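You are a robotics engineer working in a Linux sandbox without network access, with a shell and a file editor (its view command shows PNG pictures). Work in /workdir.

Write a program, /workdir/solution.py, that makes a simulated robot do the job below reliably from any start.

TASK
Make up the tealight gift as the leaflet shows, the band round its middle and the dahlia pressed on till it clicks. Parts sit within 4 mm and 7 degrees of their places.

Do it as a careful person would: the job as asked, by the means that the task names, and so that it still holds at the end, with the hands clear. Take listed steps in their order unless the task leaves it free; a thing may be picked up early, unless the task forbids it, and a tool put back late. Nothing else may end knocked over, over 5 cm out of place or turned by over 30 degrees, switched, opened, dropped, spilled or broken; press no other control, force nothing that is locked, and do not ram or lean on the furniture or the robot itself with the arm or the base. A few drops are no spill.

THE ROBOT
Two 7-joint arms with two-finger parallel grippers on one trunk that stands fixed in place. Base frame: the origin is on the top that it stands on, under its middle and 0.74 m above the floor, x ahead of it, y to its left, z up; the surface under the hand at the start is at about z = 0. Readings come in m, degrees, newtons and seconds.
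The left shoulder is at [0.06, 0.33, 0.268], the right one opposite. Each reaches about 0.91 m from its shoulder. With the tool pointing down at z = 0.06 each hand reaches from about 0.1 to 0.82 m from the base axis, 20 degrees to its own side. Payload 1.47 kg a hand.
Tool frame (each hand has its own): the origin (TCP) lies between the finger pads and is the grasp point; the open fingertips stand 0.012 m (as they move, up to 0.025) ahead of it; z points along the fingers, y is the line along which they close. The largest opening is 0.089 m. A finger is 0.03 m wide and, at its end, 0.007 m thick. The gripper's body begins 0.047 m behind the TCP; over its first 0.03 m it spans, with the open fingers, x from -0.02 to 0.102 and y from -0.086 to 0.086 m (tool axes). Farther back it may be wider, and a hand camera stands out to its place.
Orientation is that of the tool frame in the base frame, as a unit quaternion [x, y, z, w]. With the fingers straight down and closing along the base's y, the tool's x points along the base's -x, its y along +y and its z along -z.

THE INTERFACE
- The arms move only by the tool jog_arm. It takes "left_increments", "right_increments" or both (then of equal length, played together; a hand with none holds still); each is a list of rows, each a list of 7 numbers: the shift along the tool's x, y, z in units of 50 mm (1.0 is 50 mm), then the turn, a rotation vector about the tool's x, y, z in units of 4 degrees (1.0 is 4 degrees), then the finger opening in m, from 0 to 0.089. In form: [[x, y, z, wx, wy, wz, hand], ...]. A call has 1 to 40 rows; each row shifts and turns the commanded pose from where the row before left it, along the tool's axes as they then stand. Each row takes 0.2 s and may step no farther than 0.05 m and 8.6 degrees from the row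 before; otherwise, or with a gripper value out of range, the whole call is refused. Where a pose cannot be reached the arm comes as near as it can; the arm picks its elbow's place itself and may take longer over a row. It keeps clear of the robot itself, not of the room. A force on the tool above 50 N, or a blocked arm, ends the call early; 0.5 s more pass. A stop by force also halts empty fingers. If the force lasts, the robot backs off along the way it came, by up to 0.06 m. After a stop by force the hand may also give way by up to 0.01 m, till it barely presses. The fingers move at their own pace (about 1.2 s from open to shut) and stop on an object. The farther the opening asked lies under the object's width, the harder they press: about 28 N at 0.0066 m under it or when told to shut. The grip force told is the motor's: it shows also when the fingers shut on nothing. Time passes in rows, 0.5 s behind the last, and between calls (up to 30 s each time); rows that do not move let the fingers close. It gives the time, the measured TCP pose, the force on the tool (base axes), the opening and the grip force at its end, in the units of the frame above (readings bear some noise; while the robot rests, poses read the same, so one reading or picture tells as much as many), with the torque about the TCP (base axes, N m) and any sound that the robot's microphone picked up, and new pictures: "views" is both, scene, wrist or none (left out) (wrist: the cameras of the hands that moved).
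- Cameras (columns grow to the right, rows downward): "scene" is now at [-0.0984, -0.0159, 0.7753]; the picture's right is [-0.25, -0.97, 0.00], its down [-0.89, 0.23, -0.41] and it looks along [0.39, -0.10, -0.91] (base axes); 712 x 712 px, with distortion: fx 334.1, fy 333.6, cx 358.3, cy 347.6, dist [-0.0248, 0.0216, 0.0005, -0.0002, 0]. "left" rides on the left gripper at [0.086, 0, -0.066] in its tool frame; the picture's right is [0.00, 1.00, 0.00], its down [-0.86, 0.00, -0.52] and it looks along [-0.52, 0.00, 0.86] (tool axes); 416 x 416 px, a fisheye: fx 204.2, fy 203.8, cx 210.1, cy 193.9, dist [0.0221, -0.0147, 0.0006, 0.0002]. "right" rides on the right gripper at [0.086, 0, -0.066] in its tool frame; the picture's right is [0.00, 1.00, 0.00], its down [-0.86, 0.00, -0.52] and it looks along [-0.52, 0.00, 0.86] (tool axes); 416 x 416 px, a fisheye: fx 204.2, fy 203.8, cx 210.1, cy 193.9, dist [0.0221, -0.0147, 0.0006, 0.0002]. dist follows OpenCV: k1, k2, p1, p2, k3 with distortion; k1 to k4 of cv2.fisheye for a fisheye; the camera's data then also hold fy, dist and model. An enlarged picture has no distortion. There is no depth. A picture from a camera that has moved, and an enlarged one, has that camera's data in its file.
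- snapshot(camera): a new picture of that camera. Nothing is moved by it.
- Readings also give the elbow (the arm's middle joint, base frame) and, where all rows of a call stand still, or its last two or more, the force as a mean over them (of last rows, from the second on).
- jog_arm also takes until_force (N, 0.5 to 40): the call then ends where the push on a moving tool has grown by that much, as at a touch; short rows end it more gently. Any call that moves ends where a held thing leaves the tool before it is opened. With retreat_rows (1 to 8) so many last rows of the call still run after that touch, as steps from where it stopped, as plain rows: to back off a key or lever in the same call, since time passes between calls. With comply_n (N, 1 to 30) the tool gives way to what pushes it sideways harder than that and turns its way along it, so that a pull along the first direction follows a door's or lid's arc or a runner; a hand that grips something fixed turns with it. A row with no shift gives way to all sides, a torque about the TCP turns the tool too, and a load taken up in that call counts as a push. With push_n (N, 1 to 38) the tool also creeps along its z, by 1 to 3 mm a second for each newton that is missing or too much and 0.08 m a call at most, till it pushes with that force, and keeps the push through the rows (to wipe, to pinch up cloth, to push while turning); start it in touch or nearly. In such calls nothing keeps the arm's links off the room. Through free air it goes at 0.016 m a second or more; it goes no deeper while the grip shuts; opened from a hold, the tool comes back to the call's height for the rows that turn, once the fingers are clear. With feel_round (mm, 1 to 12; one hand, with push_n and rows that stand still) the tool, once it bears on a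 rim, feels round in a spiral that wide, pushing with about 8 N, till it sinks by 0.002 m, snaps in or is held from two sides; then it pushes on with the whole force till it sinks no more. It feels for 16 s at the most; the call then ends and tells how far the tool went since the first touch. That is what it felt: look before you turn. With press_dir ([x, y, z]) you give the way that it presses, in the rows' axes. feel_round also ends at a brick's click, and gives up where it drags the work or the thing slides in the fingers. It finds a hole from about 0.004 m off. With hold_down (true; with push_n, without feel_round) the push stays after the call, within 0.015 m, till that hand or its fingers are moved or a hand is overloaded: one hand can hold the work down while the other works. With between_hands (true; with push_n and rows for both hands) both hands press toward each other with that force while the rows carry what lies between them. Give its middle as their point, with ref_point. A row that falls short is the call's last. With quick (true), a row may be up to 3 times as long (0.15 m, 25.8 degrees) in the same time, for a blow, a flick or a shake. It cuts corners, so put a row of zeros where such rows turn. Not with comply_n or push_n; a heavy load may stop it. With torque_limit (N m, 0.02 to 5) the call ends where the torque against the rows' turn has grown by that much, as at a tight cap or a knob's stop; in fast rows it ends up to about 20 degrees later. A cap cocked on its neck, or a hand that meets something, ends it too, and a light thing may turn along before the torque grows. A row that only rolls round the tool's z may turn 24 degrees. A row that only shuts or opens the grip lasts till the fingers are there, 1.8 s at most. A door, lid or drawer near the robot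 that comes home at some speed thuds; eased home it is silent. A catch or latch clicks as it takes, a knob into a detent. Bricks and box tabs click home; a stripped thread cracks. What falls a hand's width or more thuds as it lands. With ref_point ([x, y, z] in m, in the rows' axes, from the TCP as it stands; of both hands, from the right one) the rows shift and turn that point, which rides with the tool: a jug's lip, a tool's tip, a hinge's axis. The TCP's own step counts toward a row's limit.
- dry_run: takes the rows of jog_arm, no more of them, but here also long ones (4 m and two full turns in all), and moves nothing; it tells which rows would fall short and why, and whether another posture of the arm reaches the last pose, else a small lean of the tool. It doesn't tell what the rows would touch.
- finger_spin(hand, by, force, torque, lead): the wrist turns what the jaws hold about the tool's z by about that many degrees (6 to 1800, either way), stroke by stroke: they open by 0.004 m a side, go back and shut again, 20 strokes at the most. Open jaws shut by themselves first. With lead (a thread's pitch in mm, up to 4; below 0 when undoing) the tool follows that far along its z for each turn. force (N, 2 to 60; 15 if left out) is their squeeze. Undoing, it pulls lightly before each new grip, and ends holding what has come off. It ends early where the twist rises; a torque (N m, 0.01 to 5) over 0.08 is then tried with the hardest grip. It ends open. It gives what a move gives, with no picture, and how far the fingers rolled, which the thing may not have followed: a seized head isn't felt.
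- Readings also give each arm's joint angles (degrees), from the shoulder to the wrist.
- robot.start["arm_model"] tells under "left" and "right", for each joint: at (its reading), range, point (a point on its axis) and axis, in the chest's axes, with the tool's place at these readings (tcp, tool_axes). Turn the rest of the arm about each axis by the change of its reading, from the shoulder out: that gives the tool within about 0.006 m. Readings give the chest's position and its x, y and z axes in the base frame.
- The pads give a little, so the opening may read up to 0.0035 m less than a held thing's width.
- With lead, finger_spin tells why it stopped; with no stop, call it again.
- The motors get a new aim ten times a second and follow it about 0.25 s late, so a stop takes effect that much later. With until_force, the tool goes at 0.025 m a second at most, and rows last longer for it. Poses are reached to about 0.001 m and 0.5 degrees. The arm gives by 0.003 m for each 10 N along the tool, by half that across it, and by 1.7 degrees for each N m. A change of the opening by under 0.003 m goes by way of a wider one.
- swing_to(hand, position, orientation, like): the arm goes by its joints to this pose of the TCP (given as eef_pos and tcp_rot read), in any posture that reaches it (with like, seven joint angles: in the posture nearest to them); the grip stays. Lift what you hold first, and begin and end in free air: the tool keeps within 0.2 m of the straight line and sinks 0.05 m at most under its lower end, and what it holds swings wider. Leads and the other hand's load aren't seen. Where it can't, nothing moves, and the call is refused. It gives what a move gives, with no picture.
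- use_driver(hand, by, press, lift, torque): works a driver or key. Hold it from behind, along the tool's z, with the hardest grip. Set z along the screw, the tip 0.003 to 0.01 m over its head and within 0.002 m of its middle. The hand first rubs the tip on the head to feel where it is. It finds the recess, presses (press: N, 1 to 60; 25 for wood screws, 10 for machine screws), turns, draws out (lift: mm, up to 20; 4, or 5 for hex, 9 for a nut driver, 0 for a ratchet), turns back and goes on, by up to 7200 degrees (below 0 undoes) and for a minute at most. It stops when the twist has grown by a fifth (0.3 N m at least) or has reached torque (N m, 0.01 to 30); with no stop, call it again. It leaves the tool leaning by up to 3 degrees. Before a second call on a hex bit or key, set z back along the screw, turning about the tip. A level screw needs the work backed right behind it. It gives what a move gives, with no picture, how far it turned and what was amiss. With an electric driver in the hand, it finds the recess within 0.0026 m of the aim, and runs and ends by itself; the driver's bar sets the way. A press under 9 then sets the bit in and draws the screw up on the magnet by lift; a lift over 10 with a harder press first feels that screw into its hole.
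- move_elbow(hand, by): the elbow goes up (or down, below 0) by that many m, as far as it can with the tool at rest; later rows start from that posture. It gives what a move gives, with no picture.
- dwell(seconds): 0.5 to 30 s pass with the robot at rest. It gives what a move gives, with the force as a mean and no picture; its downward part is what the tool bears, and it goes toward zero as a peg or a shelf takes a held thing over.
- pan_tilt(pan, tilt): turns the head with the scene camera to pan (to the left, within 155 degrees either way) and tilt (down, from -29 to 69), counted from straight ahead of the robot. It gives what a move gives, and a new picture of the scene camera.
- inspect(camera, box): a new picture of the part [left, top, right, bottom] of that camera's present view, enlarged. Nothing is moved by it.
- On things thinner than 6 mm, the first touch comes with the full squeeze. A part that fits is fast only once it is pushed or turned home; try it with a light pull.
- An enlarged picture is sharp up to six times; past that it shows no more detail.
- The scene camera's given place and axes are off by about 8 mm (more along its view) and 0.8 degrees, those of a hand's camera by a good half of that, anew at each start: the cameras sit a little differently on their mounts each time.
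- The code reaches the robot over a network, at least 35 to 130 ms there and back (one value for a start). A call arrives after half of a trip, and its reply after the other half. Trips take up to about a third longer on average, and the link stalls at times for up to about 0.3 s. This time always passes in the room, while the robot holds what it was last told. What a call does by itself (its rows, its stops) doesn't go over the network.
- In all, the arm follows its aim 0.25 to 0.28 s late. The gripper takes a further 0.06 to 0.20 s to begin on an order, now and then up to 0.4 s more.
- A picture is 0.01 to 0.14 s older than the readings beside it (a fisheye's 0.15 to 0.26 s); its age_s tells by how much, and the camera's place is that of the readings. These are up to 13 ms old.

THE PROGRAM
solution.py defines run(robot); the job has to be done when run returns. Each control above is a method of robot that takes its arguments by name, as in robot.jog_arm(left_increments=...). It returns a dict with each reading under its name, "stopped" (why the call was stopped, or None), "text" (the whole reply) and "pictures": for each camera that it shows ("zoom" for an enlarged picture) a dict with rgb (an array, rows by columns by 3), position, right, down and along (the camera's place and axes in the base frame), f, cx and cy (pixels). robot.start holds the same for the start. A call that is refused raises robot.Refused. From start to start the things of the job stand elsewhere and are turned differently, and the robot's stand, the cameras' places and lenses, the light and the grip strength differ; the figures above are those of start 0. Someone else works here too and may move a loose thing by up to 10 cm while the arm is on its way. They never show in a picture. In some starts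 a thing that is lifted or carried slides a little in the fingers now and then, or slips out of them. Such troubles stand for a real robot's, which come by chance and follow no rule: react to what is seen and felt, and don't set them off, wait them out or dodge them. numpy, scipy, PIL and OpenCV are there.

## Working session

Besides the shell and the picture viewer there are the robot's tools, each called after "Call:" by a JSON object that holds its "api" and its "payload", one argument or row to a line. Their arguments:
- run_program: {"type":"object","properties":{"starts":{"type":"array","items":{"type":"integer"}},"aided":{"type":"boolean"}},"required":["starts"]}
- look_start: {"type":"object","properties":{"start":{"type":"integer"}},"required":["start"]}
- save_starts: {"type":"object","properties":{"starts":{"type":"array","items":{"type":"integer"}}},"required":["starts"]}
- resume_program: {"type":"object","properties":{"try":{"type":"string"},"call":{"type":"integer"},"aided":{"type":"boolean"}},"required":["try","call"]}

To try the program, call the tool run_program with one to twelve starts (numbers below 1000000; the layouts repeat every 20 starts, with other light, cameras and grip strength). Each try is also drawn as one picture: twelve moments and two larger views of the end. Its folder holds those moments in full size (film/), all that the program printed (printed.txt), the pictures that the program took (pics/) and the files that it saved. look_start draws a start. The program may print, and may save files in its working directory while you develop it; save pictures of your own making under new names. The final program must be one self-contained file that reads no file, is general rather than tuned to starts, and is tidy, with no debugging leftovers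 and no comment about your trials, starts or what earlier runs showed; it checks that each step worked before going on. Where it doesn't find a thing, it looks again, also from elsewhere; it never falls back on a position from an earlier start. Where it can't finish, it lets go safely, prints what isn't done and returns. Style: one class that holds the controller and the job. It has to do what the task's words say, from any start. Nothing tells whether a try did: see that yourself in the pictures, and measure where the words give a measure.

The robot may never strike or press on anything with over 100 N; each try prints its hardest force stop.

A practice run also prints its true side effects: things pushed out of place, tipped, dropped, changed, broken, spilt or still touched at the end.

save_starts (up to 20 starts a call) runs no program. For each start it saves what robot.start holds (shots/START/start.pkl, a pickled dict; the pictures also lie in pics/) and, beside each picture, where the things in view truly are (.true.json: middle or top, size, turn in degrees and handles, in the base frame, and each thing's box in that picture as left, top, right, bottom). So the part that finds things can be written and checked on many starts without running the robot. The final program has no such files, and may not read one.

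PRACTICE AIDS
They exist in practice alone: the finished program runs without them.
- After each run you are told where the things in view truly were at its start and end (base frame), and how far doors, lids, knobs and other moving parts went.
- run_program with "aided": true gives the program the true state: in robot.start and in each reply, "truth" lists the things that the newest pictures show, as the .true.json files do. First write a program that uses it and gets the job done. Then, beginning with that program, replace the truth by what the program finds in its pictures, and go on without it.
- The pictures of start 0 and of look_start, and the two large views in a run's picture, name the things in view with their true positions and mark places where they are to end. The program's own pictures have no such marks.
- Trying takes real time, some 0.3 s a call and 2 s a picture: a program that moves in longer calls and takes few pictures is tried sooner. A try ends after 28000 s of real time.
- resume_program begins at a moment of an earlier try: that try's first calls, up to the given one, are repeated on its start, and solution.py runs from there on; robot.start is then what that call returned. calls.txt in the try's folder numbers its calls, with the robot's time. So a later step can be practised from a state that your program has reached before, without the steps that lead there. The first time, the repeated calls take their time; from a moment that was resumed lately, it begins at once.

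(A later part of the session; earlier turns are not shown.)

```bash
cd /workdir; sed -n 1,420p dev/job.py
```

```text
# ---------------------------------------------------------------- the controller and the job

SLOTS = (('peach', 60), ('peach', -60), ('ivory', 20), ('ivory', -20))
TRAY_FLOOR, LID_SEAT, BAND_TOP = 2.0, 4.5, 25.8
OVERHANG = 37
LEANS = (0, 10, -10, 20, -20, 35, 50)
WORK_ZONE = block(95, 50, 40)


def sits_at(part, goal, tolerance=3.0):
    """Whether a part was measured to lie at a pose, in any of its symmetric turns."""
    if not part.sure:
        return False
    T, points = inv(goal) @ part.T, part.kind.body.points
    askew = 0.6 * abs(wrap(heading(T), 180)) if part.kind.period == 180 else 0
    return max(distance(goal, part.T), askew) < tolerance and abs(apply(T, points) - points)[:, 2].max() < 3 * MM


def either_way(T):
    return [T, T @ HALF_TURN]


def facing(T, direction):
    """T or its half turn, whichever points more like the other pose."""
    return T if T[:3, 0] @ direction[:3, 0] > 0 else T @ HALF_TURN


class GiftMaker:
    """Keeps a model of the table and works from it; a step that goes wrong raises RuntimeError and is redone."""

    def __init__(self, robot):
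        self.robot, self.reading, self.moving = robot, robot.start, False
        self.hands = [SimpleNamespace(name=name, side=side, aim=None, opening=80.0, mount=np.eye(4), part=None,
                                      grip=None, source=None) for name, side in (('left', 1), ('right', -1))]
        self.parts = [self.new_part(name) for name in 'lid tray dahlia band peach peach ivory ivory'.split()]
        self.furniture = [(POLE, pose())] + [(SHOULDER, level(shoulder(hand), 0)) for hand in self.hands]
        self.board = self.bench = self.reserved = self.scene_error = None
        self.clicked = False

    # ------------------------------------------------------------ the model of the table

    @staticmethod
    def new_part(name, T=None):
        return SimpleNamespace(identity=object(), name=name, kind=KINDS[name], T=T, sure=False, roll=0, failed=[])

    def part(self, name):
        """The part of that name, which has to have been seen."""
        part = next((p for p in self.parts if p.name == name), None)
        if part and part.T is None:
            raise RuntimeError(f'the {name} is nowhere to be seen')
        return part

    def others(self, *skip):
        return [p for p in self.parts if p.T is not None and p not in skip]

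    def riders(self, base):
        """The loose parts that move along with the tray or the box."""
        if base.T is None or base.name not in ('tray', 'box'):
            return []
        names, size = (('peach', 'ivory'), (75, 12, 6)) if base.name == 'tray' else (('band',), (96, 8, 6))
        return [p for p in self.others(*(hand.part for hand in self.hands))
                if p.name in names and (abs(difference(base.T, p.T)[:3]) < size).all()]

    def note(self, part, T):
        """Records that a part has moved, with what rides on it."""
        for rider in self.riders(part):
            rider.T = T @ inv(part.T) @ rider.T
        part.T = T

    def room(self, model, T, *skip):
        """The gap between a placed shape and the parts or furniture around it."""
        return min([gap(model, T, p.kind.body, p.T) for p in self.others(*skip) if distance(p.T, T) < 260]
                   + [gap(model, T, *thing) - 8 for thing in self.furniture])

    def hand_room(self, hand, T, narrow, wide, *skip):
        """The gap around a hand at a pose; below 0 also where it is out of reach or meets the board or table."""
        model = hand_shape(round(narrow), round(wide))
        if strain(hand, T) == np.inf or not self.above_floor(model, T, 0.7):
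            return -1
        return min([self.room(model, T, *skip)] + [gap(model, T, hand_shape(50, 50), self.tool(other))
                                                   for other in self.hands if other is not hand and other.part])

    def above_floor(self, model, T, margin):
        low = bottom(model, T)
        return low > 8 + margin or (low > margin and gap(model, T, BOARD, self.board) > margin)

    def lies_well(self, part):
        """Whether a part lies upright and level on the board, so that it can be gripped exactly."""
        d = difference(self.board, part.T)
        return not part.roll and tilt(part.T) < 2 and (abs(d[:3]) < (155, 385, 2.5)).all()

    # ------------------------------------------------------------ moving the arms

    def tool(self, hand):
        T = pose(self.reading[hand.name + '_eef_pos'])
        T[:3, :3] = Rotation.from_quat(self.reading[hand.name + '_tcp_rot']).as_matrix()
        return T

    def finger_gap(self, hand):
        return self.reading[hand.name + '_finger_gap'] / MM

    def feels(self, hand, part):
        """Whether the fingers press on something as wide as the part."""
        return self.reading[hand.name + '_gripper_force'] > 2 and abs(self.finger_gap(hand) - part.kind.width) < 3.5

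    def order(self, control, **arguments):
        """Runs a control of the robot, listens, and checks that the hands still hold their parts."""
        self.reading = getattr(self.robot, control)(**arguments)
        self.moving = control != 'dwell'
        self.clicked |= any(line.startswith('heard') and ('snap' in line or 'click' in line)
                            for line in self.reading['text'].splitlines())
        for hand in self.hands:
            if hand.part:
                self.note(hand.part, self.tool(hand) @ hand.grip)
        for hand in self.hands:
            if hand.part and not self.feels(hand, hand.part):
                part, hand.part = hand.part, None
                raise RuntimeError(f'the {part.name} slipped out of the fingers')

    def move_together(self, goals, step=30.0, turn=8.0, touch=None):
        """Moves hands straight to their goals, or till they meet a force of touch N; tells whether they did."""
        starts = [self.tool(hand) if hand.aim is None else hand.aim for hand, _ in goals]
        n = max(path_length(hand, start, T, step, turn) for start, (hand, T) in zip(starts, goals))
        rows = {}
        for start, (hand, T) in zip(starts, goals):
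            path, hand.aim = straight_path(hand, start, T, n), None
            rows[hand.name + '_increments'] = [
                (difference(a, b) / [50, 50, 50, 4, 4, 4]).round(5).tolist() + [float(hand.opening * MM)]
                for a, b in zip(path, path[1:])]
        guard = {'until_force': touch} if touch else {}
        for k in range(0, n, 40):
            self.order('jog_arm', **{key: value[k:k + 40] for key, value in rows.items()}, **guard)
            stopped = self.reading['stopped']
            if stopped and touch and 'as was asked' in stopped:
                return True
            if stopped:
                raise RuntimeError(stopped)
        for start, (hand, T) in zip(starts, goals):
            miss = difference(T, self.tool(hand))
            if np.linalg.norm(miss[:3]) > 8 or np.linalg.norm(miss[3:]) > 3:
                raise RuntimeError(f'the {hand.name} hand fell short of its goal')
            # Part of the miss is chance; the rest, more of it after a long way, shows where the arm really aims.
            share = min(1, 0.4 + np.linalg.norm(T[:3, 3] - start[:3, 3]) / 0.15)
            hand.aim = T @ motion(share * np.append(miss[:3] * MM, np.radians(miss[3:])))
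        return False

    def move(self, hand, T, **how):
        return self.move_together([(hand, T)], **how)

    def settle(self, hand, T, tolerance=0.45):
        """Moves a hand till its reading agrees with the pose."""
        for _ in range(8):
            if (abs(difference(T, self.tool(hand))) < tolerance * np.array([1, 1, 1.5, 0.8, 0.8, 0.6])).all():
                break
            self.move(hand, T, step=12)

    def set_fingers(self, hand, opening):
        hand.opening = opening
        self.order('jog_arm', **{hand.name + '_increments': [[0, 0, 0, 0, 0, 0, float(opening * MM)]]})

    def swing(self, hand, T):
        hand.aim = None
        self.order('swing_to', hand=hand.name, position=T[:3, 3].tolist(), like=posture(hand, T),
                   orientation=Rotation.from_matrix(T[:3, :3]).as_quat().tolist())
        if self.reading['stopped']:
            raise RuntimeError(self.reading['stopped'])

    def go(self, hand, T):
        """Takes an empty hand through free air to a pose."""
        def is_clear(path, margin):
            return self.board is None or all(self.hand_room(hand, U, 40, 75) > margin for U in path[1:-1])

        here = self.tool(hand)
        if path_length(hand, here, T, 160, 25) > 1 or not is_clear(straight_path(hand, here, T, 6), 5):
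            if here[2, 3] < 0.15:
                self.move(hand, at_least(160, here))
            high = at_least(160, T)
            ways = [[high]] + [[pose((x, y, 0.32)) @ pose(-high[:3, 3]) @ high, high] for x, y in (
                (0.33, np.clip(T[1, 3], -0.15, 0.15)), (0.36, 0.25 * hand.side))]
            for way in ways:
                stops = [self.tool(hand)] + way
                if all(is_clear(swing_path(hand, a, b), 8) for a, b in zip(stops, way)):
                    break
            else:
                raise RuntimeError(f'the {hand.name} hand has no clear way')
            for stop in way:
                self.swing(hand, stop)
        if np.linalg.norm(difference(self.tool(hand), T)) > 3:
            self.move(hand, T)

    def park(self, hand):
        """Takes a hand up and aside, from where its camera overlooks that side of the table."""
        self.go(hand, pose((0.30, 0.43 * hand.side, 0.45), 180) @ DOWN)

    def travel(self, hand, T):
        """Takes a hand to a pose after the other one, if idle, has made way."""
        for other in self.hands:
            if other is not hand and not other.part:
                self.park(other)
        self.go(hand, T)

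    # ------------------------------------------------------------ looking

    def zoom(self, camera, uv, size):
        """An enlarged picture of the square that holds these pixels."""
        uv = np.clip(uv, 0, size - 1)
        half = np.clip(np.ptp(uv, axis=0).max() / 2 + 3, 35, size // 2 - 1)
        centre = np.clip((uv.min(0) + uv.max(0)) / 2, half, size - 1 - half)
        box = [int(value) for value in (*(centre - half), *(centre + half))]
        return self.robot.inspect(camera=camera, box=box)['pictures']['zoom']

    def photo(self, hand, points):
        """An enlarged view of these points from a hand at rest."""
        if self.moving:
            self.order('dwell', seconds=0.5)
        tool, lens = self.tool(hand), self.robot.start['pictures'][hand.name]
        q = apply(inv(tool @ MOUNT), points)
        r = np.hypot(q[:, :1], q[:, 1:2]) + 1e-9
        picture = self.zoom(hand.name, q[:, :2] / r * np.arctan2(r, q[:, 2:]) * lens['f'] + [lens['cx'], lens['cy']],
                            len(lens['rgb']))
        T = camera_pose(picture)
        T[:3, 3] = tool[:3, 3] - T[:3, :3] @ inv(MOUNT)[:3, 3]
        fingers = [planes_of(apply(self.tool(h), solid * MM)) for h in self.hands
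                   for solid in finger_solids(self.finger_gap(h) - 1, self.finger_gap(h) + 1)]
        return make_view(picture, T @ hand.mount, fingers)

    def photo_of(self, hand, part, margin):
        points = part.kind.body.points
        return self.photo(hand, apply(part.T, points + np.sign(points.round(6)) * [margin * MM, margin * MM, 0]))

    def showing(self, view, part):
        """The view, with the parts that may hide this one."""
        hiding = [solid for p in self.others(part) if distance(p.T, part.T) < 150
                  and gap(p.kind.body, p.T, part.kind.body, part.T) < 25 for solid in solids_at(p.kind.body, p.T)]
        return SimpleNamespace(**{**vars(view), 'blockers': view.blockers + hiding})

    def scene_views(self, error):
        head = self.robot.pan_tilt(pan=0, tilt=62)['pictures']['scene']
        whole = make_view(head, camera_pose(head))
        pictures = [self.zoom('scene', project(whole, corners((0.06, 0.58), (y - 0.22, y + 0.22), (0,))),
                              len(head['rgb'])) for y in (0.38, 0, -0.38)]
        return [make_view(picture, error @ camera_pose(picture)) for picture in pictures]

    def overview(self, hand):
        y = self.tool(hand)[1, 3] * 0.85
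        return self.photo(hand, corners((0.08, 0.54), (y - 0.22, y + 0.22), (0,)))

    def calibrate(self, hand):
        """Finds how a hand's camera sits on its mount, from views of the board's grid."""
        for y in (40, 130, -40):
            pairs = []
            for yaw, lean in ((10, 30), (40, -10), (110, 15), (170, 35), (200, -5)):
                T = pose(yaw=yaw * hand.side) @ DOWN @ pose(pitch=lean)
                T[:3, 3] = (0.33, y * MM * hand.side, BOARD_TOP) - apply(T @ MOUNT, [0, 0, 0.19])
                if pairs:
                    self.move(hand, T)
                else:
                    hand.mount = np.eye(4)
                    self.travel(hand, T)
                view = self.photo(hand, apply(T @ MOUNT, corners((-0.6, 0.6), (-0.6, 0.5), (1,))))
                pairs.append((view.T, *pose_over_grid(view)))
            pairs = [(told, seen) for told, seen, marks in pairs if marks > 60]
            if len(pairs) >= 4:
                hand.mount, misfit = mount_error(pairs)
                if np.median(abs(misfit).max(1)) < 0.7:
                    return
        raise RuntimeError(f"the {hand.name} camera can't be checked against the board's grid")

    def get_bearings(self):
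        """Finds the board, and corrects all three cameras."""
        for hand in self.hands:
            self.park(hand)
        seen, quality = find_board(self.scene_views(np.eye(4)))
        if quality < 0.3:
            raise RuntimeError('the board is nowhere to be seen')
        self.board = level(seen, BOARD_TOP)
        self.furniture[3:] = [(BACKDROP, self.board)]
        views = []
        for hand in self.hands:
            self.calibrate(hand)
            self.park(hand)
            views.append(self.overview(hand))
        board, quality = fit(views, BOARD, self.board, [30, 30, 0, 0, 0, 2], reach=8, tolerance=1.2)
        if quality < 0.4:
            raise RuntimeError("the board's edges don't show clearly")
        self.board, self.scene_error = board, board @ inv(seen)
        self.furniture[3:] = [(BACKDROP, board)]

    def search(self, views, wanted):
        """Looks for the wanted parts in views from one place; gives those that don't show."""
        evidence = colour_evidence(table_map(views, self.board))
        for name in [part.name for part in wanted]:
            taken = near(self.board @ shift(x=480), 300, 270)
            for other in self.others(*wanted):
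                if evidence[other.name] is evidence[name]:
                    taken |= near(other.T, 26, 26)
            T, score = find_part(name, evidence, views[0].T[:3, 3], taken)
            if score < 0.42:
                continue
            part = min((p for p in wanted if p.name == name), key=lambda p: 1e3 if p.T is None else distance(p.T, T))
            wanted = [p for p in wanted if p is not part]
            if part.T is None:
                part.T = T
            elif not part.sure or distance(part.T, T) > 10:
                for moved in [part] + self.riders(part):
                    moved.sure = False
                self.note(part, facing(T, part.T))
        return wanted

    def survey(self):
        """Finds all parts, first with the head's camera, then from other places with those of the hands."""
        for hand in self.hands:
            self.park(hand)
        settled = [p for base in self.others() for p in self.riders(base) if p.sure]
        missing = self.search(self.scene_views(self.scene_error), [p for p in self.parts if p not in settled])
        for lookout, hand in itertools.product((None, 0.13), self.hands):
            if missing:
                if lookout:
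                    self.travel(hand, pose((0.33, lookout * hand.side, 0.36), 180) @ DOWN)
                missing = self.search([self.overview(hand)], missing)

    def locate(self, part, plan):
        """Measures a part from two or three places around the planned grasp."""
        hand, hover = plan.hand, shift(z=60) @ plan.start @ plan.grasp
        axes = pose(yaw=heading(hover @ DOWN))
        around = [axes @ shift(x, y, 55) @ inv(axes) @ hover
                  for x, y in ((70, 0), (40, 70), (40, -70), (0, 80), (0, -80), (-40, 0))]
        around = [T for T in around if self.hand_room(hand, T, 40, 75) > 10]
        hand.opening, views, part.sure = plan.opening, [], False
        places = around[:1] + [hover] + around[1:2]
        for place in places:
            self.travel(hand, place)
            views.append(self.showing(self.photo_of(hand, part, 28), part))
            if len(views) > 1 or not around:
                T, quality = find_pose(views, part.kind, part.T, self.board)
                if quality > (0.38 if place is places[-1] else 0.55):
                    part.T, part.sure = T, True
                    part.roll = band_roll(views, T) if part.name == 'band' else 0
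                    return
        raise RuntimeError(f'the {part.name} is not where it was')

    def look_again(self, view, part, doubt=6):
        """Corrects the place of a part that lies about where it was; tells whether it showed there."""
        T, quality = max((measure([self.showing(view, part)], part.kind, [(part.T, 0)], d) for d in (1.5, doubt)),
                         key=lambda found: found[1])
        part.sure = quality > 0.38
        if part.sure:
            self.note(part, T)
            for hand in self.hands:
                if hand.part is part:
                    hand.grip = inv(self.tool(hand)) @ T
        return part.sure

    def confirm(self, hand, part):
        if not self.look_again(self.photo_of(hand, part, 14), part):
            raise RuntimeError(f'the {part.name} is not where it was')

    def check_grip(self, hand):
        """Measures how the held part sits in the fingers now."""
        part, view = hand.part, self.photo_of(hand, hand.part, 10)
        tool = self.tool(hand)
        T, quality = fit([view], part.kind.outline, part.T, [5, 0.7, 5, 0, 6, 0.5], tool[:3, :3])
        if quality < 0.35 or np.linalg.norm(difference(part.T, T)[:3]) > 7:
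            raise RuntimeError(f'the {part.name} has shifted in the fingers')
        hand.grip, part.T = inv(tool) @ T, T

    # ------------------------------------------------------------ planning

    def route(self, hand, part, start, grip, goal):
        """The ends of the lowest clear, level way for a part held by grip from start to above goal; or None."""
        body, width, riders = part.kind.body, part.kind.width, self.riders(part)
        for lift in (24, 32, 42, 56):
            height = max(bottom(body, goal), 8) + lift - min(12, max(0, bottom(body, goal) - 12))
            a, b = (shift(z=height - bottom(body, T)) @ T @ inv(grip) for T in (start, goal))
            if all(self.room(body, T @ grip, part, *riders) > 3.5 and self.hand_room(hand, T, width, width, part) > 3.5
                   for T in straight_path(hand, a, b, path_length(hand, a, b, 18, 12))):
                return a, b
        return None

    def plan(self, part, goals=(), hands=None, leans=LEANS, turns=None, offsets=None, heights=None):
        """The easiest clear way to grip a part and take it to one of the goals (none: only to grip it); or None."""
        width, riders, heights = part.kind.width, self.riders(part), heights or part.kind.heights
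        inside = [p for p in self.others() if p.name == 'box' and part in self.riders(p)]
        starts = [part.T @ pose(yaw=turn) for turn in turns or range(0, 360, part.kind.period)]
        grasps = [(hand, grasp_pose(width, height, offset, lean), 1.5 * abs(lean) + 0.3 * abs(offset)
                   + 15 * (height - heights[0]) + 0.03 * distance(self.tool(hand), part.T))
                  for hand, lean, offset, height in itertools.product(
                      hands or self.hands, leans, offsets or part.kind.offsets, heights)]
        queue = []
        for g, (hand, grasp, price) in enumerate(grasps):
            ends = [(e, strain(hand, goal @ grasp) + 0.03 * distance(goal, part.T), wrist_angle(hand, goal @ grasp),
                     azimuth(hand, goal)) for e, goal in enumerate(goals)]
            for s, start in enumerate(starts):
                T = start @ grasp
                cost = price + max(strain(hand, T), strain(hand, at_least(160, T))) + 50 * sum(
                    name == hand.name and np.linalg.norm(difference(T, U)) < 25 for name, U in part.failed)
                wrist, bearing = wrist_angle(hand, T), azimuth(hand, start)
                queue += [(cost + more + 0.15 * abs(hand.side * (w - wrist) + b - bearing), 0, g, s, e)
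                          for e, more, w, b in ends or [(0, 0.05 * abs(wrist), wrist, bearing)] if cost + more < np.inf]

        def crowding(room):
            return np.inf if room < 0.7 else 4 * max(0, 10 - room)

        @cache
        def at_start(g, s):
            hand, grasp, _ = grasps[g]
            path = [starts[s] @ grasp, starts[s] @ shift(z=20) @ grasp, shift(z=60) @ starts[s] @ grasp]
            return min((price + crowding(min(self.hand_room(hand, T, width, opening, part, *inside) for T in path)),
                        opening) for opening, price in ((width + 18, 0), (width + 9, 12)))

        @cache
        def at_goal(g, e):
            hand, grasp, _ = grasps[g]
            bases = [p for p in self.others() if distance(p.T, goals[e]) < 65 and p.name in ('tray', 'band', 'box')]
            skip = [part, *riders, *bases, *(rider for base in bases for rider in self.riders(base))]
            return crowding(self.hand_room(hand, goals[e] @ grasp, width, width + 10, *skip))

        heapq.heapify(queue)
```

```bash
cd /workdir; sed -n 420,800p dev/job.py
```

```text
        heapq.heapify(queue)
        blocked = 0
        while queue and blocked < 25:
            cost, stage, g, s, e = heapq.heappop(queue)
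            hand, grasp, _ = grasps[g]
            if stage < (2 if goals else 1):
                cost += at_goal(g, e) if stage else at_start(g, s)[0]
                if cost < np.inf:
                    heapq.heappush(queue, (cost, stage + 1, g, s, e))
            elif not goals or self.route(hand, part, starts[s], inv(grasp), goals[e]):
                return SimpleNamespace(part=part, hand=hand, grasp=grasp, start=starts[s], opening=at_start(g, s)[1],
                                       goal=goals[e] if goals else None, cost=cost)
            else:
                blocked += 1
        return None

    def free_spots(self, part):
        """Some nearby poses on the board that both hands reach, away from other parts and the reserved zone."""
        places = [self.board @ shift(x, y) @ pose(yaw=90) for x in range(-120, 101, 20) for y in range(-300, 301, 20)]
        places = [T for T in places if all(270 < distance(T, shoulder(hand)) < 620 for hand in self.hands)]
        spots = []
        for margin in (25, 12):
            for T in sorted(places, key=lambda T: distance(T, part.T)):
                if (len(spots) < 8 and all(distance(T, U) > 50 for U in spots + [part.T])
                        and gap(part.kind.body, T, *self.reserved) > 10 and self.room(part.kind.body, T, part) > margin):
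                    spots.append(T)
            if len(spots) > 2:
                break
        return [T @ pose(yaw=yaw) for T in spots for yaw in range(0, 360, 180 if part.kind.offsets is ALONG else 45)]

    def choose_bench(self):
        """Picks the place to work at: along the board, in reach of both hands, with few parts in the way."""
        zone, loose = shape([WORK_ZONE], spacing=8), self.others(self.part('tray'))

        def cost(T):
            gaps = [gap(p.kind.body, p.T, zone, T) for p in loose if distance(p.T, T) < 230]
            return sum(100 if g < 0 else max(0, 20 - g) for g in gaps) + 0.15 * distance(T, pose((0.33, 0, 0)))

        self.bench = min((pose((x * MM, y * MM, BOARD_TOP), heading(self.board) + 90)
                          for x in range(300, 371, 14) for y in range(-120, 121, 20)), key=cost)
        self.reserved = (zone, self.bench)

    # ------------------------------------------------------------ picking and placing

    def grasp(self, plan, also_see=None):
        """Grips a part as planned, after a last look from above."""
        hand, part = plan.hand, plan.part
        part.T, hand.opening = plan.start, plan.opening
        part.failed.append((hand.name, part.T @ plan.grasp))
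        self.travel(hand, shift(z=60) @ part.T @ plan.grasp)
        if abs(self.finger_gap(hand) - plan.opening) > 2:
            self.set_fingers(hand, plan.opening)
        for seen in filter(None, (part, also_see)):
            self.confirm(hand, seen)
        T = part.T @ plan.grasp
        self.settle(hand, part.T @ shift(z=24) @ plan.grasp, 1.0)
        if self.move(hand, T, step=5, touch=4) and self.move(hand, T, step=3, touch=4):
            raise RuntimeError(f'the fingers met something beside the {part.name}')
        self.settle(hand, T, 0.7)
        self.set_fingers(hand, part.kind.width - part.kind.squeeze)
        part.sure = False
        if not self.feels(hand, part):
            self.release(hand, plan.opening)
            raise RuntimeError(f'the fingers missed the {part.name}')
        part.failed.pop()
        x, _, z, _, pitch, _ = difference(self.tool(hand), T)
        hand.part, hand.source = part, part.T
        hand.grip = pose((x * MM, 0, z * MM), pitch=pitch) @ inv(plan.grasp)

    def release(self, hand, opening=None):
        """Lets go and lifts the hand off."""
        part, hand.part = hand.part, None
        self.set_fingers(hand, opening or part.kind.width + 10)
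        self.move(hand, shift(z=60) @ self.tool(hand), step=15)

    def carry(self, hand, goals):
        """Carries the held part to above the first of the goals that it has a clear way to."""
        for goal in goals:
            ends = self.route(hand, hand.part, hand.part.T, hand.grip, goal)
            if ends:
                self.move(hand, ends[0], step=10)
                self.move(hand, ends[1], step=20, turn=6)
                return
        raise RuntimeError(f'the {hand.part.name} has no clear way')

    def lower(self, hand, goal, entry, force, tolerance=0.45):
        """Lines the held part up at the entry height, lowers it till it bears, and gives its height over the goal."""
        self.settle(hand, shift(z=entry) @ goal @ inv(hand.grip), tolerance)
        for _ in range(2):
            self.move(hand, shift(z=-3) @ goal @ inv(hand.grip), step=3, touch=force)
            height = (hand.part.T[2, 3] - goal[2, 3]) / MM
            if height < 2:
                break
        return height

    def put_down(self, hand, goal):
        self.carry(hand, [goal])
        if self.lower(hand, goal, 14, 2, 1.5) > 9:
            raise RuntimeError(f'something lies under the {hand.part.name}')
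        self.release(hand)

    def set_aside(self, part):
        """Moves a measured part to a free spot on the board; a band that has rolled over is turned up on the way."""
        spots, plans = self.free_spots(part), []
        if part.roll:
            # It is set down on an edge, from which it tips onto its bottom.
            goals = [rolled(T, -70 * np.sign(part.roll)) for T in spots]
            goals = [shift(z=8 - bottom(part.kind.outline, T)) @ T for T in goals]
            plans = [self.plan(part, [T @ pose(yaw=turn) for T in goals], turns=[turn], leans=(-20, 50))
                     for turn in (0, 180)]
        plan = min(filter(None, plans), key=lambda p: p.cost, default=None) or (spots and self.plan(part, spots))
        if not plan:
            raise RuntimeError(f"the {part.name} can't be moved from where it lies")
        self.grasp(plan)
        self.put_down(plan.hand, plan.goal)
        part.T, part.roll = level(plan.goal, BOARD_TOP), 0

    def fetch(self, part, goals=(), **choices):
        """Grips a part for one of the goals and gives the plan.

        Gives None if the part turns out to be there already, or if it or its neighbour had to be set aside first.
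        """
        plan = (goals and self.plan(part, goals, **choices)) or self.plan(part)
        if not plan:
            neighbour = min(self.others(part), key=lambda p: gap(p.kind.body, p.T, part.kind.body, part.T))
            plan = neighbour.name != 'box' and self.plan(neighbour)
            if not plan:
                raise RuntimeError(f"the {part.name} can't be reached")
            part, goals = neighbour, ()
        self.locate(part, plan)
        if any(sits_at(part, goal) for goal in goals) and not part.roll:
            return None
        plan = goals and self.lies_well(part) and self.plan(part, goals, **choices)
        if not plan:
            return self.set_aside(part)
        self.grasp(plan)
        return plan

    def make_room(self, *staying):
        """Sets one part aside that lies in the reserved zone; tells whether there was one."""
        for part in self.others(*staying):
            if gap(part.kind.body, part.T, *self.reserved) < 0:
                self.fetch(part)
                return True
        return False

    def assemble(self, plan, base, entry, force):
        """Puts the held part in or on another one, looking at both from close by before each try."""
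        hand, part, seat = plan.hand, plan.part, inv(base.T) @ plan.goal
        for nudge in (0, 0, 0.8, -0.8):
            sides = sorted((65, -65), key=lambda y: distance(part.T, base.T @ seat @ shift(y=y)))
            self.carry(hand, [base.T @ seat @ shift(x, y) for x in (35, 0) for y in sides])
            self.check_grip(hand)
            self.confirm(hand, base)
            goal = base.T @ seat @ shift(x=nudge)
            self.carry(hand, [goal])
            self.clicked = False
            if self.lower(hand, goal, entry, force) < 2.5:
                return
        raise RuntimeError(f"the {part.name} won't go on the {base.name}")

    # ------------------------------------------------------------ the steps of the leaflet

    def place_tray(self):
        tray = self.part('tray')
        if not self.make_room(tray, *self.riders(tray)):
            plan = self.fetch(tray, either_way(self.bench))
            if plan:
                self.put_down(plan.hand, plan.goal)

    def filled_slots(self):
        tray = self.part('tray')
        return {slot: p for name, slot in SLOTS for p in self.others()
                if p.name == name and sits_at(p, tray.T @ shift(slot, 0, TRAY_FLOOR))}

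    def add_tealight(self, name, slot):
        tray, filled = self.part('tray'), self.filled_slots()
        beside = [difference(tray.T, filled[x].T)[0] if x in filled else x for x in (slot - 40, slot + 40)]
        goal = tray.T @ shift(np.clip(np.mean(beside), slot - 1.5, slot + 1.5), 0, TRAY_FLOOR)
        loose = self.others(tray, *filled.values())
        light = min((p for p in loose if p.name == name), key=lambda p: distance(p.T, goal), default=None)
        if not light:
            raise RuntimeError(f'one {name} tealight is nowhere to be seen')
        for other in loose:
            if other is not light and gap(other.kind.body, other.T, light.kind.body, goal) < -1:
                return self.fetch(other)
        plan = self.fetch(light, either_way(goal), leans=(0,), heights=(11,))
        if plan:
            self.assemble(plan, tray, 20, 2)
            self.release(plan.hand)
            view = self.photo_of(plan.hand, tray, 10)
            for part in [tray] + self.riders(tray):
                self.look_again(view, part, 4)

    def close_lid(self):
        lid, tray = self.part('lid'), self.part('tray')
        seat = tray.T @ shift(z=LID_SEAT)
        if sits_at(lid, seat):
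            self.parts = [self.new_part('box', level(lid.T, BOARD_TOP))] + [
                p for p in self.parts if p.name in ('dahlia', 'band')]
            return
        plan = self.fetch(lid, either_way(seat), leans=LEANS[:5])
        if plan:
            self.assemble(plan, tray, 17.5, 3)
            self.release(plan.hand)

    def fit_band(self):
        """The band's bottom has to pass under the tray, so it goes on where the box overhangs the board's edge."""
        box, band = self.part('box'), self.part('band')
        side = 1 if self.board[1, 3] < -0.04 else -1
        outer, inner = self.hands[::side]
        edge = self.board @ shift(difference(self.board, self.bench)[0], side * (390 + OVERHANG - 84)) @ pose(
            yaw=90 * side)
        bench, entry, box.T = facing(self.bench, edge), edge @ shift(112, 0, -8), facing(box.T, edge)
        threaded = bool(self.riders(box))
        if not threaded:
            lane = np.vstack([apply(T, WORK_ZONE * MM) for T in (box.T, bench, edge, edge @ shift(50))])
            self.reserved = (shape([lane / MM], spacing=10), pose())
            if self.make_room(box, band):
                return
            if not sits_at(band, entry, 6):
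                plan = self.fetch(band, either_way(entry))
                if plan:
                    self.put_down(plan.hand, plan.goal)
                return
        for part, hand in ((band, outer), (box, inner)):
            if not part.sure:
                plan = self.plan(part, hands=[hand]) or self.plan(part)
                if not plan:
                    raise RuntimeError(f"the {part.name} can't be reached")
                return self.locate(part, plan)

        threaded = threaded and difference(box.T, band.T)[0] < 73
        self.hold(inner, box, -71.5)
        if not threaded:
            self.move(inner, shift(z=1) @ edge @ inv(inner.grip), step=12, turn=3)
            self.settle(inner, edge @ inv(inner.grip))
        band.T = facing(band.T, edge) @ HALF_TURN
        self.hold(outer, band, -3, box)
        if not threaded:
            self.thread(outer, box)
        self.centre_band(outer, inner, bench)

    def hold(self, hand, part, offset, also_see=None):
        """Grips the box or the band with the hand leaning away from where the other hand will be."""
        plan = self.plan(part, hands=[hand], leans=(-12,), turns=[0], offsets=[offset])
        if not plan:
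            raise RuntimeError(f"the {part.name} can't be held for sliding the band on")
        self.grasp(plan, also_see)
        hand.source = None

    def thread(self, hand, box):
        """Slides the held band over the overhanging end of the box."""
        def at(along, depth):
            return level(box.T, BOARD_TOP) @ shift(along, 0, -depth) @ HALF_TURN @ inv(hand.grip)

        self.move(hand, at(110, 2.2), step=4)
        for depth in (2.2, 1.4, 3.0, 2.2):
            self.settle(hand, at(101, depth), 0.35)
            if not (self.move(hand, at(91, depth), step=1.2, touch=3) or self.move(hand, at(69, depth), step=3, touch=4)):
                return
            self.move(hand, at(104, depth), step=3)
            self.confirm(hand, box)
        self.move(hand, at(112, 8), step=2, touch=2)
        raise RuntimeError("the band won't go over the end of the box")

    def centre_band(self, outer, inner, bench):
        """With both hands: lifts the band clear of the board, brings the gift back, slides the band to the middle."""
        def shift_both(T, along, lift, step):
            return self.move_together([(inner, shift(z=lift + 1) @ T @ inv(inner.grip)),
                                       (outer, T @ shift(along, 0, lift) @ HALF_TURN @ inv(outer.grip))],
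                                      step=step, turn=3, touch=8 if step < 5 else None)

        box, band = inner.part, outer.part
        here = level(box.T, BOARD_TOP)
        inner.grip = inv(self.tool(inner)) @ here
        along = difference(here, band.T)[0]
        if shift_both(here, along, 2, 2) or shift_both(bench, along, 2, 10) or shift_both(bench, 0, 1.5, 4):
            raise RuntimeError('the band sticks on the box')
        for _ in range(3):
            self.confirm(outer, box)
            off = difference(box.T, band.T)[0]
            if abs(off) < 0.8:
                break
            self.settle(outer, bench @ shift(x=-off) @ inv(bench) @ self.tool(outer), 0.6)
        self.move_together([(hand, shift(z=8.3 - bottom(band.kind.body, band.T)) @ self.tool(hand))
                            for hand in (inner, outer)], step=2)
        self.release(inner)
        self.release(outer)
        box.sure = False

    def press_dahlia(self):
        dahlia, band = self.part('dahlia'), self.part('band')
        goals = [band.T @ pose((0, 0, BAND_TOP * MM), yaw) for yaw in range(15, 360, 30)]
        if sits_at(dahlia, goals[0]):
            plan = self.plan(dahlia, leans=(0,))
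            if not plan:
                raise RuntimeError("the dahlia can't be reached")
            self.grasp(plan)
        else:
            plan = self.fetch(dahlia, goals, leans=LEANS[:3])
            if not plan:
                return
            self.assemble(plan, band, 7, 6)
        if not self.clicked:
            self.move(plan.hand, shift(z=-6) @ self.tool(plan.hand), step=1, touch=10)
        self.release(plan.hand)
        if not self.clicked:
            raise RuntimeError("the dahlia didn't click")

    def next_step(self):
        """The first thing that the leaflet still asks for, as (what, how); None when the gift is made."""
        if self.scene_error is None:
            return 'finding the board', self.get_bearings
        if not self.others():
            return 'finding the parts', self.survey
        if self.bench is None:
            return 'the tray', self.choose_bench
        box = self.part('box')
        if not box:
            if not sits_at(self.part('tray'), self.bench, 6):
                return 'the tray', self.place_tray
            empty = [(name, slot) for name, slot in SLOTS if slot not in self.filled_slots()]
            if empty:
                return f'the {empty[0][0]} tealights', lambda: self.add_tealight(*empty[0])
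            return 'the lid', self.close_lid
        band = self.part('band')
        if not (box.sure and sits_at(band, level(box.T, BOARD_TOP), 2.5)):
            return 'the band', self.fit_band
        if not (self.clicked and sits_at(self.part('dahlia'), band.T @ shift(z=BAND_TOP))):
            return 'the dahlia', self.press_dahlia
        return None

    def let_go(self):
        """Puts back what the hands still hold, and takes them clear."""
        for hand in self.hands:
            try:
                if hand.part and hand.source is not None:
                    self.put_down(hand, hand.source)
                elif not hand.part and self.tool(hand)[2, 3] < 0.08:
                    self.move(hand, shift(z=60) @ self.tool(hand), step=10)
            except (RuntimeError, self.robot.Refused) as trouble:
                print(f'While letting go: {trouble}.')
                if hand.part:
                    self.move(hand, shift(z=8 - bottom(hand.part.kind.body, hand.part.T)) @ self.tool(hand),
                              step=3, touch=2)
            if hand.part:
                self.release(hand)
        for hand in self.hands:
            self.park(hand)

    def make_gift(self):
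        what, troubles, lost = 'finding the board', 0, False
        for _ in range(90):
            try:
                if lost:
                    self.let_go()
                    if self.others():
                        self.survey()
                    lost = False
                step = self.next_step()
                if not step:
                    what = None
                    break
                what, action = step
                action()
            except (RuntimeError, self.robot.Refused) as trouble:
                print(f'Trouble with {what}: {trouble}.')
                troubles, lost = troubles + 1, True
                if troubles > 14:
                    break
        try:
            self.let_go()
        except (RuntimeError, self.robot.Refused) as trouble:
            print(f"The hands couldn't be taken clear: {trouble}.")
        print(f'Not done: {what}, and whatever follows it on the leaflet.' if what else 'The gift is made up.')


def run(robot):
    GiftMaker(robot).make_gift()
```

```bash
cd /workdir; cat dev/tail.py; cat dev/res.py dev/lib.py dev/t_log.py; ls runs; ls shots
```

```text
# ================================================================ development only
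import pickle, time, traceback
np.set_printoptions(precision=1, suppress=True, linewidth=200)
LOG = []; OUT = open('log.txt', 'w'); TR = open('trace.txt', 'w'); G = None
def say(*a): print(f'[{G.n} {G.reading["t"]:.0f}s]', *a, file=OUT, flush=True)
def sh(T): return f'{T[:3,3]*1e3} y{heading(T):.1f} t{tilt(T):.1f}'
class Proxy:
    def __init__(s, r): s.r = r; s.start = r.start; s.Refused = r.Refused
    def __getattr__(s, name):
        def call(**k):
            r = getattr(s.r, name)(**k); G.n += 1
            if r.get('truth'): G.truth = r['truth']
            if name in ('jog_arm', 'swing_to', 'dwell'):
                for h in ('left', 'right'):
                    if h + '_increments' in k or k.get('hand') == h:
                        print(G.n, name, h[0], len(k.get(h + '_increments', [])), np.array(r[h + '_eef_pos']) * 1e3, Rotation.from_matrix(Rotation.from_quat(r[h + '_tcp_rot']).as_matrix() @ DOWN[:3, :3]).as_euler('ZYX', degrees=True), 'F', r[h + '_ft_force'], 'g', round(r[h + '_finger_gap'] * 1e3, 1), r[h + '_gripper_force'], np.round(r[h + '_joint angles']).astype(int), 'STOP' * bool(r['stopped']), file=TR, flush=True)
                extra = [l[:170] for l in r['text'].split('\n') if not l.startswith(('left_', 'right_', 't:', 'chest', 'head')) and 'joints allow' not in l and 'as was asked' not in l]
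                F = max(np.linalg.norm(r[h + '_ft_force']) for h in ('left', 'right'))
                if extra or F > 9: say('   !', name, extra, round(F, 1), [np.round(r[h + '_joint angles']).astype(int) for h in ('left', 'right')])
            return r
        return call
_measure, _fit, _find_part, _mount_error = measure, fit, find_part, mount_error
def keep(tag, views, model, T, q):
    LOG.append(dict(tag=tag, n=G.n, views=[SimpleNamespace(**{**vars(v), 'rgb': cv2.imencode('.webp', v.rgb.astype(np.uint8), [cv2.IMWRITE_WEBP_QUALITY, 97])[1]}) for v in views], model=model, T=T, q=q))
def mount_error(p):
    r = _mount_error(p); say('mount', len(p), difference(np.eye(4), r[0]), abs(r[1]).max(1).round(2).tolist()); return r
def find_part(name, *a):
    r = _find_part(name, *a); say('  found', name, sh(r[0]), round(float(r[1]), 2)); return r
_find_pose = find_pose
def find_pose(views, k, T, B):
    r = _find_pose(views, k, T, B); name = [n for n in KINDS if KINDS[n] is k][0]
    say('  pose', name, len(views), sh(r[0]), round(float(r[1]), 2), 'moved', round(distance(T, r[0]), 1)); keep('pose', views, name, r[0], r[1]); LOG[-1].update(T0=T, B=B); return r
def measure(views, k, guesses, doubt):
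    r = _measure(views, k, guesses, doubt)
    if G.inside == 'look_again' and doubt < 2: G.first = r
    elif G.inside == 'look_again':
        name = [n for n in KINDS if KINDS[n] is k][0]; r = max(G.first, r, key=lambda f: f[1])
        say('  look', name, difference(guesses[0][0], r[0])[[0, 1, 5]], round(float(r[1]), 2)); keep('look', views, name, r[0], r[1]); LOG[-1].update(T0=guesses[0][0])
    return r
def fit(views, model, T, *a, **k):
    r = _fit(views, model, T, *a, **k)
    if G.inside == 'check_grip':
        name = [n for n in KINDS if KINDS[n].outline is model][0]
        say('  grip', name, difference(T, r[0]), round(float(r[1]), 2)); keep('grip', views, name, r[0], r[1]); LOG[-1].update(T0=T)
    if model is BOARD: say('board', sh(r[0]), round(float(r[1]), 2)); keep('board', views, 'board', r[0], r[1])
    return r
class Dev(GiftMaker):
    n = 0; inside = None; truth = None
def spy(name, text=None):
    f = getattr(GiftMaker, name)
    def g(self, *a, **k):
        old, self.inside, t = self.inside, name, time.process_time()
        try: r = f(self, *a, **k)
        except RuntimeError as e:
            if not getattr(e, 'said', 0): say('TROUBLE in', name, e); e.said = 1
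            raise
        finally: self.inside = old
        if text:
            m = text(r, time.process_time() - t, *a, **k)
            if m: say(m)
        return r
    setattr(Dev, name, g)
def tplan(r, t, part, goals=(), **k):
    return f' plan {part.name} {len(goals)} {t:.1f}s ' + (f'{r.hand.name[0]} c{r.cost:.0f} o{r.opening:.0f} lean{tilt(r.grasp@DOWN):.0f} off{r.grasp[0,3]*1e3:.0f} j7 {wrist_angle(r.hand, r.start@r.grasp):.0f}' + (f' -> {sh(r.goal)}' if goals else '') if r else 'NONE')
for n in ('look_again', 'check_grip', 'locate', 'assemble', 'carry', 'go', 'order', 'move_together', 'thread', 'centre_band', 'confirm', 'set_aside', 'hold', 'fetch'): spy(n)
spy('plan', tplan)
spy('grasp', lambda r, t, plan, *a: f' held {plan.part.name} gap {G.finger_gap(plan.hand):.1f} {G.reading[plan.hand.name+"_gripper_force"]}N')
spy('lower', lambda r, t, hand, goal, *a: f' lowered {difference(goal, hand.part.T)}')
spy('next_step', lambda r, t: f'STEP {r and r[0]}')
spy('choose_bench', lambda r, t: f'bench {sh(G.bench)}')
spy('search', lambda r, t, views, wanted: keep('search', views, 'board', G.board, 0) or f'missing {[p.name for p in r]} {t:.1f}s')
def run(robot):
    global G
    G = Dev(Proxy(robot))
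    try: G.make_gift()
    except Exception: traceback.print_exc(file=OUT); raise
    finally: pickle.dump(LOG, open('log.pkl', 'wb')); OUT.close()
"""summarise run folders: python3 dev/res.py 025"""
import sys,glob,re
for d in sorted(glob.glob(f'/workdir/runs/{sys.argv[1]}_*'),key=lambda d:int(d.split('start')[1])):
    try: L=open(d+'/log.txt').read().splitlines()
    except OSError: L=[]
    print(d.split('/')[-1],L[-1][:60] if L else '', '| steps',sum('STEP' in l for l in L))
    for l in L:
        if 'TROUBLE' in l or 'Error' in l or ('   ! ' in l and 'snap' not in l): print('    ',l[:int(sys.argv[2]) if len(sys.argv)>2 else 150])
import pickle,sys,glob,json,time
from PIL import Image
exec(open('/workdir/dev/geom.py').read()); exec(open('/workdir/dev/parts.py').read())
np.set_printoptions(precision=2,suppress=True,linewidth=170)
def sh(T): return f'{T[:3,3]*1e3} {Rotation.from_matrix(T[:3,:3]).as_euler("ZYX",degrees=True)}'
def wview(l): return SimpleNamespace(rgb=l['rgb'].astype(np.float32),f=l['f'],c=l['c'],T=l['T'],blockers=l['blockers'])
def draw(view,model,T,k=1):
    im=cv2.resize(view.rgb.astype(np.uint8),None,fx=k,fy=k,interpolation=cv2.INTER_CUBIC)
    P,uv,o=outline(view,model,T)
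    for a in uv: cv2.circle(im,tuple(np.rint(((a+.5)*k-.5)*16).astype(int)),16,(0,255,0),-1,cv2.LINE_AA,4)
    return im
def montage(ims,cols,size,out='/workdir/pics/m.png'):
    ims=[cv2.resize(np.asarray(i,np.uint8),(size,size),interpolation=cv2.INTER_AREA) for i in ims]; ims+=[ims[0]*0]*(-len(ims)%cols)
    Image.fromarray(np.vstack([np.hstack(ims[i:i+cols]) for i in range(0,len(ims),cols)])).save(out)
def short(t): return t['name'].split()[0 if 'light' in t['name'] else -1]
def layout(n): return list({(t['name'],tuple(t['centre'])):t for g in glob.glob(f'/workdir/shots/{n%20}/pics/*.true.json') for t in json.load(open(g))['things']}.values())
def unpack(v): return SimpleNamespace(**{**vars(v),'rgb':cv2.imdecode(v.rgb,1).astype(np.float32)})
def logs(pat,tag=None,model=None):
    for f in sorted(glob.glob(f'/workdir/runs/{pat}/log.pkl')):
        for l in pickle.load(open(f,'rb')):
            if tag in (None,l['tag']) and model in (None,l['model']): yield dict(l,run=f.split('/')[3],views=[unpack(v) for v in l['views']])
exec(open('/workdir/dev/lib.py').read())
run=glob.glob(f"/workdir/runs/*{sys.argv[1]}")[-1] if "_" in sys.argv[1] else glob.glob(f"/workdir/runs/{int(sys.argv[1]):03d}_*")[0]
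L=pickle.load(open(run+'/log.pkl','rb'))
def unpack(v): return SimpleNamespace(**{**vars(v),'rgb':cv2.imdecode(v.rgb,1).astype(np.float32)})
if __name__=='__main__':
    ns=[int(a) for a in sys.argv[2:]]
    ims=[]
    for l in L:
        if l['n'] in ns:
            for v in l['views']:
                v=unpack(v); m=BOARD if l['model']=='board' else KINDS[l['model']].outline
                ims.append(draw(v,m,l['T'])); print(len(ims),l['n'],l['tag'],l['model'],sh(l['T']),round(l['q'],2))
    c=min(3,len(ims)) if len(ims)!=4 else 2
    montage(ims,c,1400//c if c>1 else 900)
002_start0
003_start0
004_start0
005_start0
006_start14
007_start14
008_start14
009_start14
010_start14
011_start14
012_start14
013_start14
014_start24
014_start31
014_start37
015_start28
015_start29
016_start20
016_start22
016_start28
016_start29
016_start30
016_start33
017_start14
018_start14
019_start14
020_start20
021_start20
021_start37
022_start20
022_start37
023_start14
023_start20
024_start14
024_start20
025_start20
025_start22
025_start24
025_start28
025_start29
025_start30
025_start33
025_start37
0
1
10
11
12
13
14
15
16
17
18
19
2
3
4
5
6
7
8
9
```

```bash
cd /workdir; python3 dev/res.py 025 170 | cut -c1-200 | awk 'NR<140'
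```

```text
025_start20 [670 873s] STEP None | steps 36
     [446 575s] TROUBLE in grasp the fingers met something beside the band
     [474 617s] TROUBLE in grasp the fingers met something beside the band
025_start22 [440 574s] STEP None | steps 25
     [136 185s] TROUBLE in grasp the fingers missed the peach
     [180 236s] TROUBLE in order the ivory slipped out of the fingers
     [181 236s]    ! jog_arm ['stopped in row 3 (left hand): the held thing left the tool; the commanded pose is now the measured one'] 1.6 [array([ 23,   7,  16, 136,  -3,  3
     [181 237s] TROUBLE in move_together stopped in row 3 (left hand): the held thing left the tool; the commanded pose is now the measured one
     [303 380s]    ! jog_arm ['stopped in row 30 (left hand): the held thing left the tool; the commanded pose is now the measured one'] 0.5 [array([ 22, -25, -28, 169, -20,  
     [303 386s] TROUBLE in order the band slipped out of the fingers
025_start24 [397 480s]  plan dahlia 12 0.1s l c27 o58 lean0 off-0 j7 106 | steps 34
025_start28 [1789 2630s] TROUBLE in locate the lid is not where it was | steps 90
     [117 150s] TROUBLE in set_aside the peach can't be moved from where it lies
     [162 217s] TROUBLE in grasp the fingers missed the ivory
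     [1105 1564s]    ! jog_arm ['stopped in row 3 (left hand): the held thing left the tool; the commanded pose is now the measured one'] 0.6 [array([ 26, -10,  20, 160,   8, 
     [1105 1566s] TROUBLE in order the lid slipped out of the fingers
     [1571 2230s] TROUBLE in order the lid slipped out of the fingers
     [1597 2270s] TROUBLE in locate the lid is not where it was
     [1621 2313s] TROUBLE in locate the lid is not where it was
     [1645 2361s] TROUBLE in locate the lid is not where it was
     [1669 2405s] TROUBLE in locate the lid is not where it was
     [1693 2450s] TROUBLE in locate the lid is not where it was
     [1717 2492s] TROUBLE in locate the lid is not where it was
     [1741 2537s] TROUBLE in locate the lid is not where it was
     [1765 2582s] TROUBLE in locate the lid is not where it was
     [1789 2630s] TROUBLE in locate the lid is not where it was
025_start29 [476 594s] STEP None | steps 26
025_start30 [187 228s] TROUBLE in move_together the right hand fell shor | steps 9
     [172 214s]    ! jog_arm ['right hand out of reach, approached as far as the arm can: row 1 (row 1: the arm would meet the other arm; short by 0.008 m and 0.0 degrees)'] 0
     [172 217s] TROUBLE in move_together the right hand fell short of its goal
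     [173 217s]    ! jog_arm ['right hand out of reach, approached as far as the arm can: row 1 (row 1: the arm would meet the other arm; short by 0.019 m and 0.0 degrees)'] 0
     [173 218s] TROUBLE in move_together the right hand fell short of its goal
     [174 218s]    ! jog_arm ['right hand out of reach, approached as far as the arm can: row 1 (row 1: the arm would meet the other arm; short by 0.019 m and 0.0 degrees)'] 1
     [174 218s] TROUBLE in move_together the right hand fell short of its goal
     [175 218s]    ! jog_arm ['right hand out of reach, approached as far as the arm can: row 1 (row 1: the arm would meet the other arm; short by 0.018 m and 0.0 degrees)'] 0
     [175 219s] TROUBLE in move_together the right hand fell short of its goal
     [176 219s]    ! jog_arm ['right hand out of reach, approached as far as the arm can: row 1 (row 1: the arm would meet the other arm; short by 0.019 m and 0.0 degrees)'] 0
     [176 220s] TROUBLE in move_together the right hand fell short of its goal
     [177 220s]    ! jog_arm ['right hand out of reach, approached as far as the arm can: row 1 (row 1: the arm would meet the other arm; short by 0.02 m and 0.0 degrees)'] 0.
     [177 221s] TROUBLE in move_together the right hand fell short of its goal
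     [178 221s]    ! jog_arm ['right hand out of reach, approached as far as the arm can: row 1 (row 1: the arm would meet the other arm; short by 0.018 m and 0.0 degrees)'] 0
     [178 222s] TROUBLE in move_together the right hand fell short of its goal
     [179 222s]    ! jog_arm ['right hand out of reach, approached as far as the arm can: row 1 (row 1: the arm would meet the other arm; short by 0.019 m and 0.0 degrees)'] 1
     [179 222s] TROUBLE in move_together the right hand fell short of its goal
     [180 222s]    ! jog_arm ['right hand out of reach, approached as far as the arm can: row 1 (row 1: the arm would meet the other arm; short by 0.019 m and 0.0 degrees)'] 1
     [180 223s] TROUBLE in move_together the right hand fell short of its goal
     [181 223s]    ! jog_arm ['right hand out of reach, approached as far as the arm can: row 1 (row 1: the arm would meet the other arm; short by 0.019 m and 0.0 degrees)'] 1
     [181 224s] TROUBLE in move_together the right hand fell short of its goal
     [182 224s]    ! jog_arm ['right hand out of reach, approached as far as the arm can: row 1 (row 1: the arm would meet the other arm; short by 0.018 m and 0.0 degrees)'] 0
     [182 224s] TROUBLE in move_together the right hand fell short of its goal
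     [183 224s]    ! jog_arm ['right hand out of reach, approached as far as the arm can: row 1 (row 1: the arm would meet the other arm; short by 0.019 m and 0.0 degrees)'] 0
     [183 225s] TROUBLE in move_together the right hand fell short of its goal
     [184 225s]    ! jog_arm ['right hand out of reach, approached as far as the arm can: row 1 (row 1: the arm would meet the other arm; short by 0.019 m and 0.0 degrees)'] 1
     [184 226s] TROUBLE in move_together the right hand fell short of its goal
     [185 226s]    ! jog_arm ['right hand out of reach, approached as far as the arm can: row 1 (row 1: the arm would meet the other arm; short by 0.018 m and 0.0 degrees)'] 1
     [185 227s] TROUBLE in move_together the right hand fell short of its goal
     [186 227s]    ! jog_arm ['right hand out of reach, approached as far as the arm can: row 1 (row 1: the arm would meet the other arm; short by 0.019 m and 0.0 degrees)'] 1
     [186 228s] TROUBLE in move_together the right hand fell short of its goal
     [187 228s]    ! jog_arm ['right hand out of reach, approached as far as the arm can: row 1 (row 1: the arm would meet the other arm; short by 0.019 m and 0.0 degrees)'] 1
     [187 228s] TROUBLE in move_together the right hand fell short of its goal
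025_start33 [445 586s] STEP None | steps 25
     [201 247s]    ! jog_arm ['stopped in row 11 (left hand): the held thing left the tool; the commanded pose is now the measured one'] 1.4 [array([ 10,   1,  24, 146,  -1,  
     [201 250s] TROUBLE in order the ivory slipped out of the fingers
025_start37 [497 661s] STEP None | steps 27
     [222 259s] TROUBLE in fetch the lid can't be reached
     [349 453s] TROUBLE in locate the band is not where it was
```

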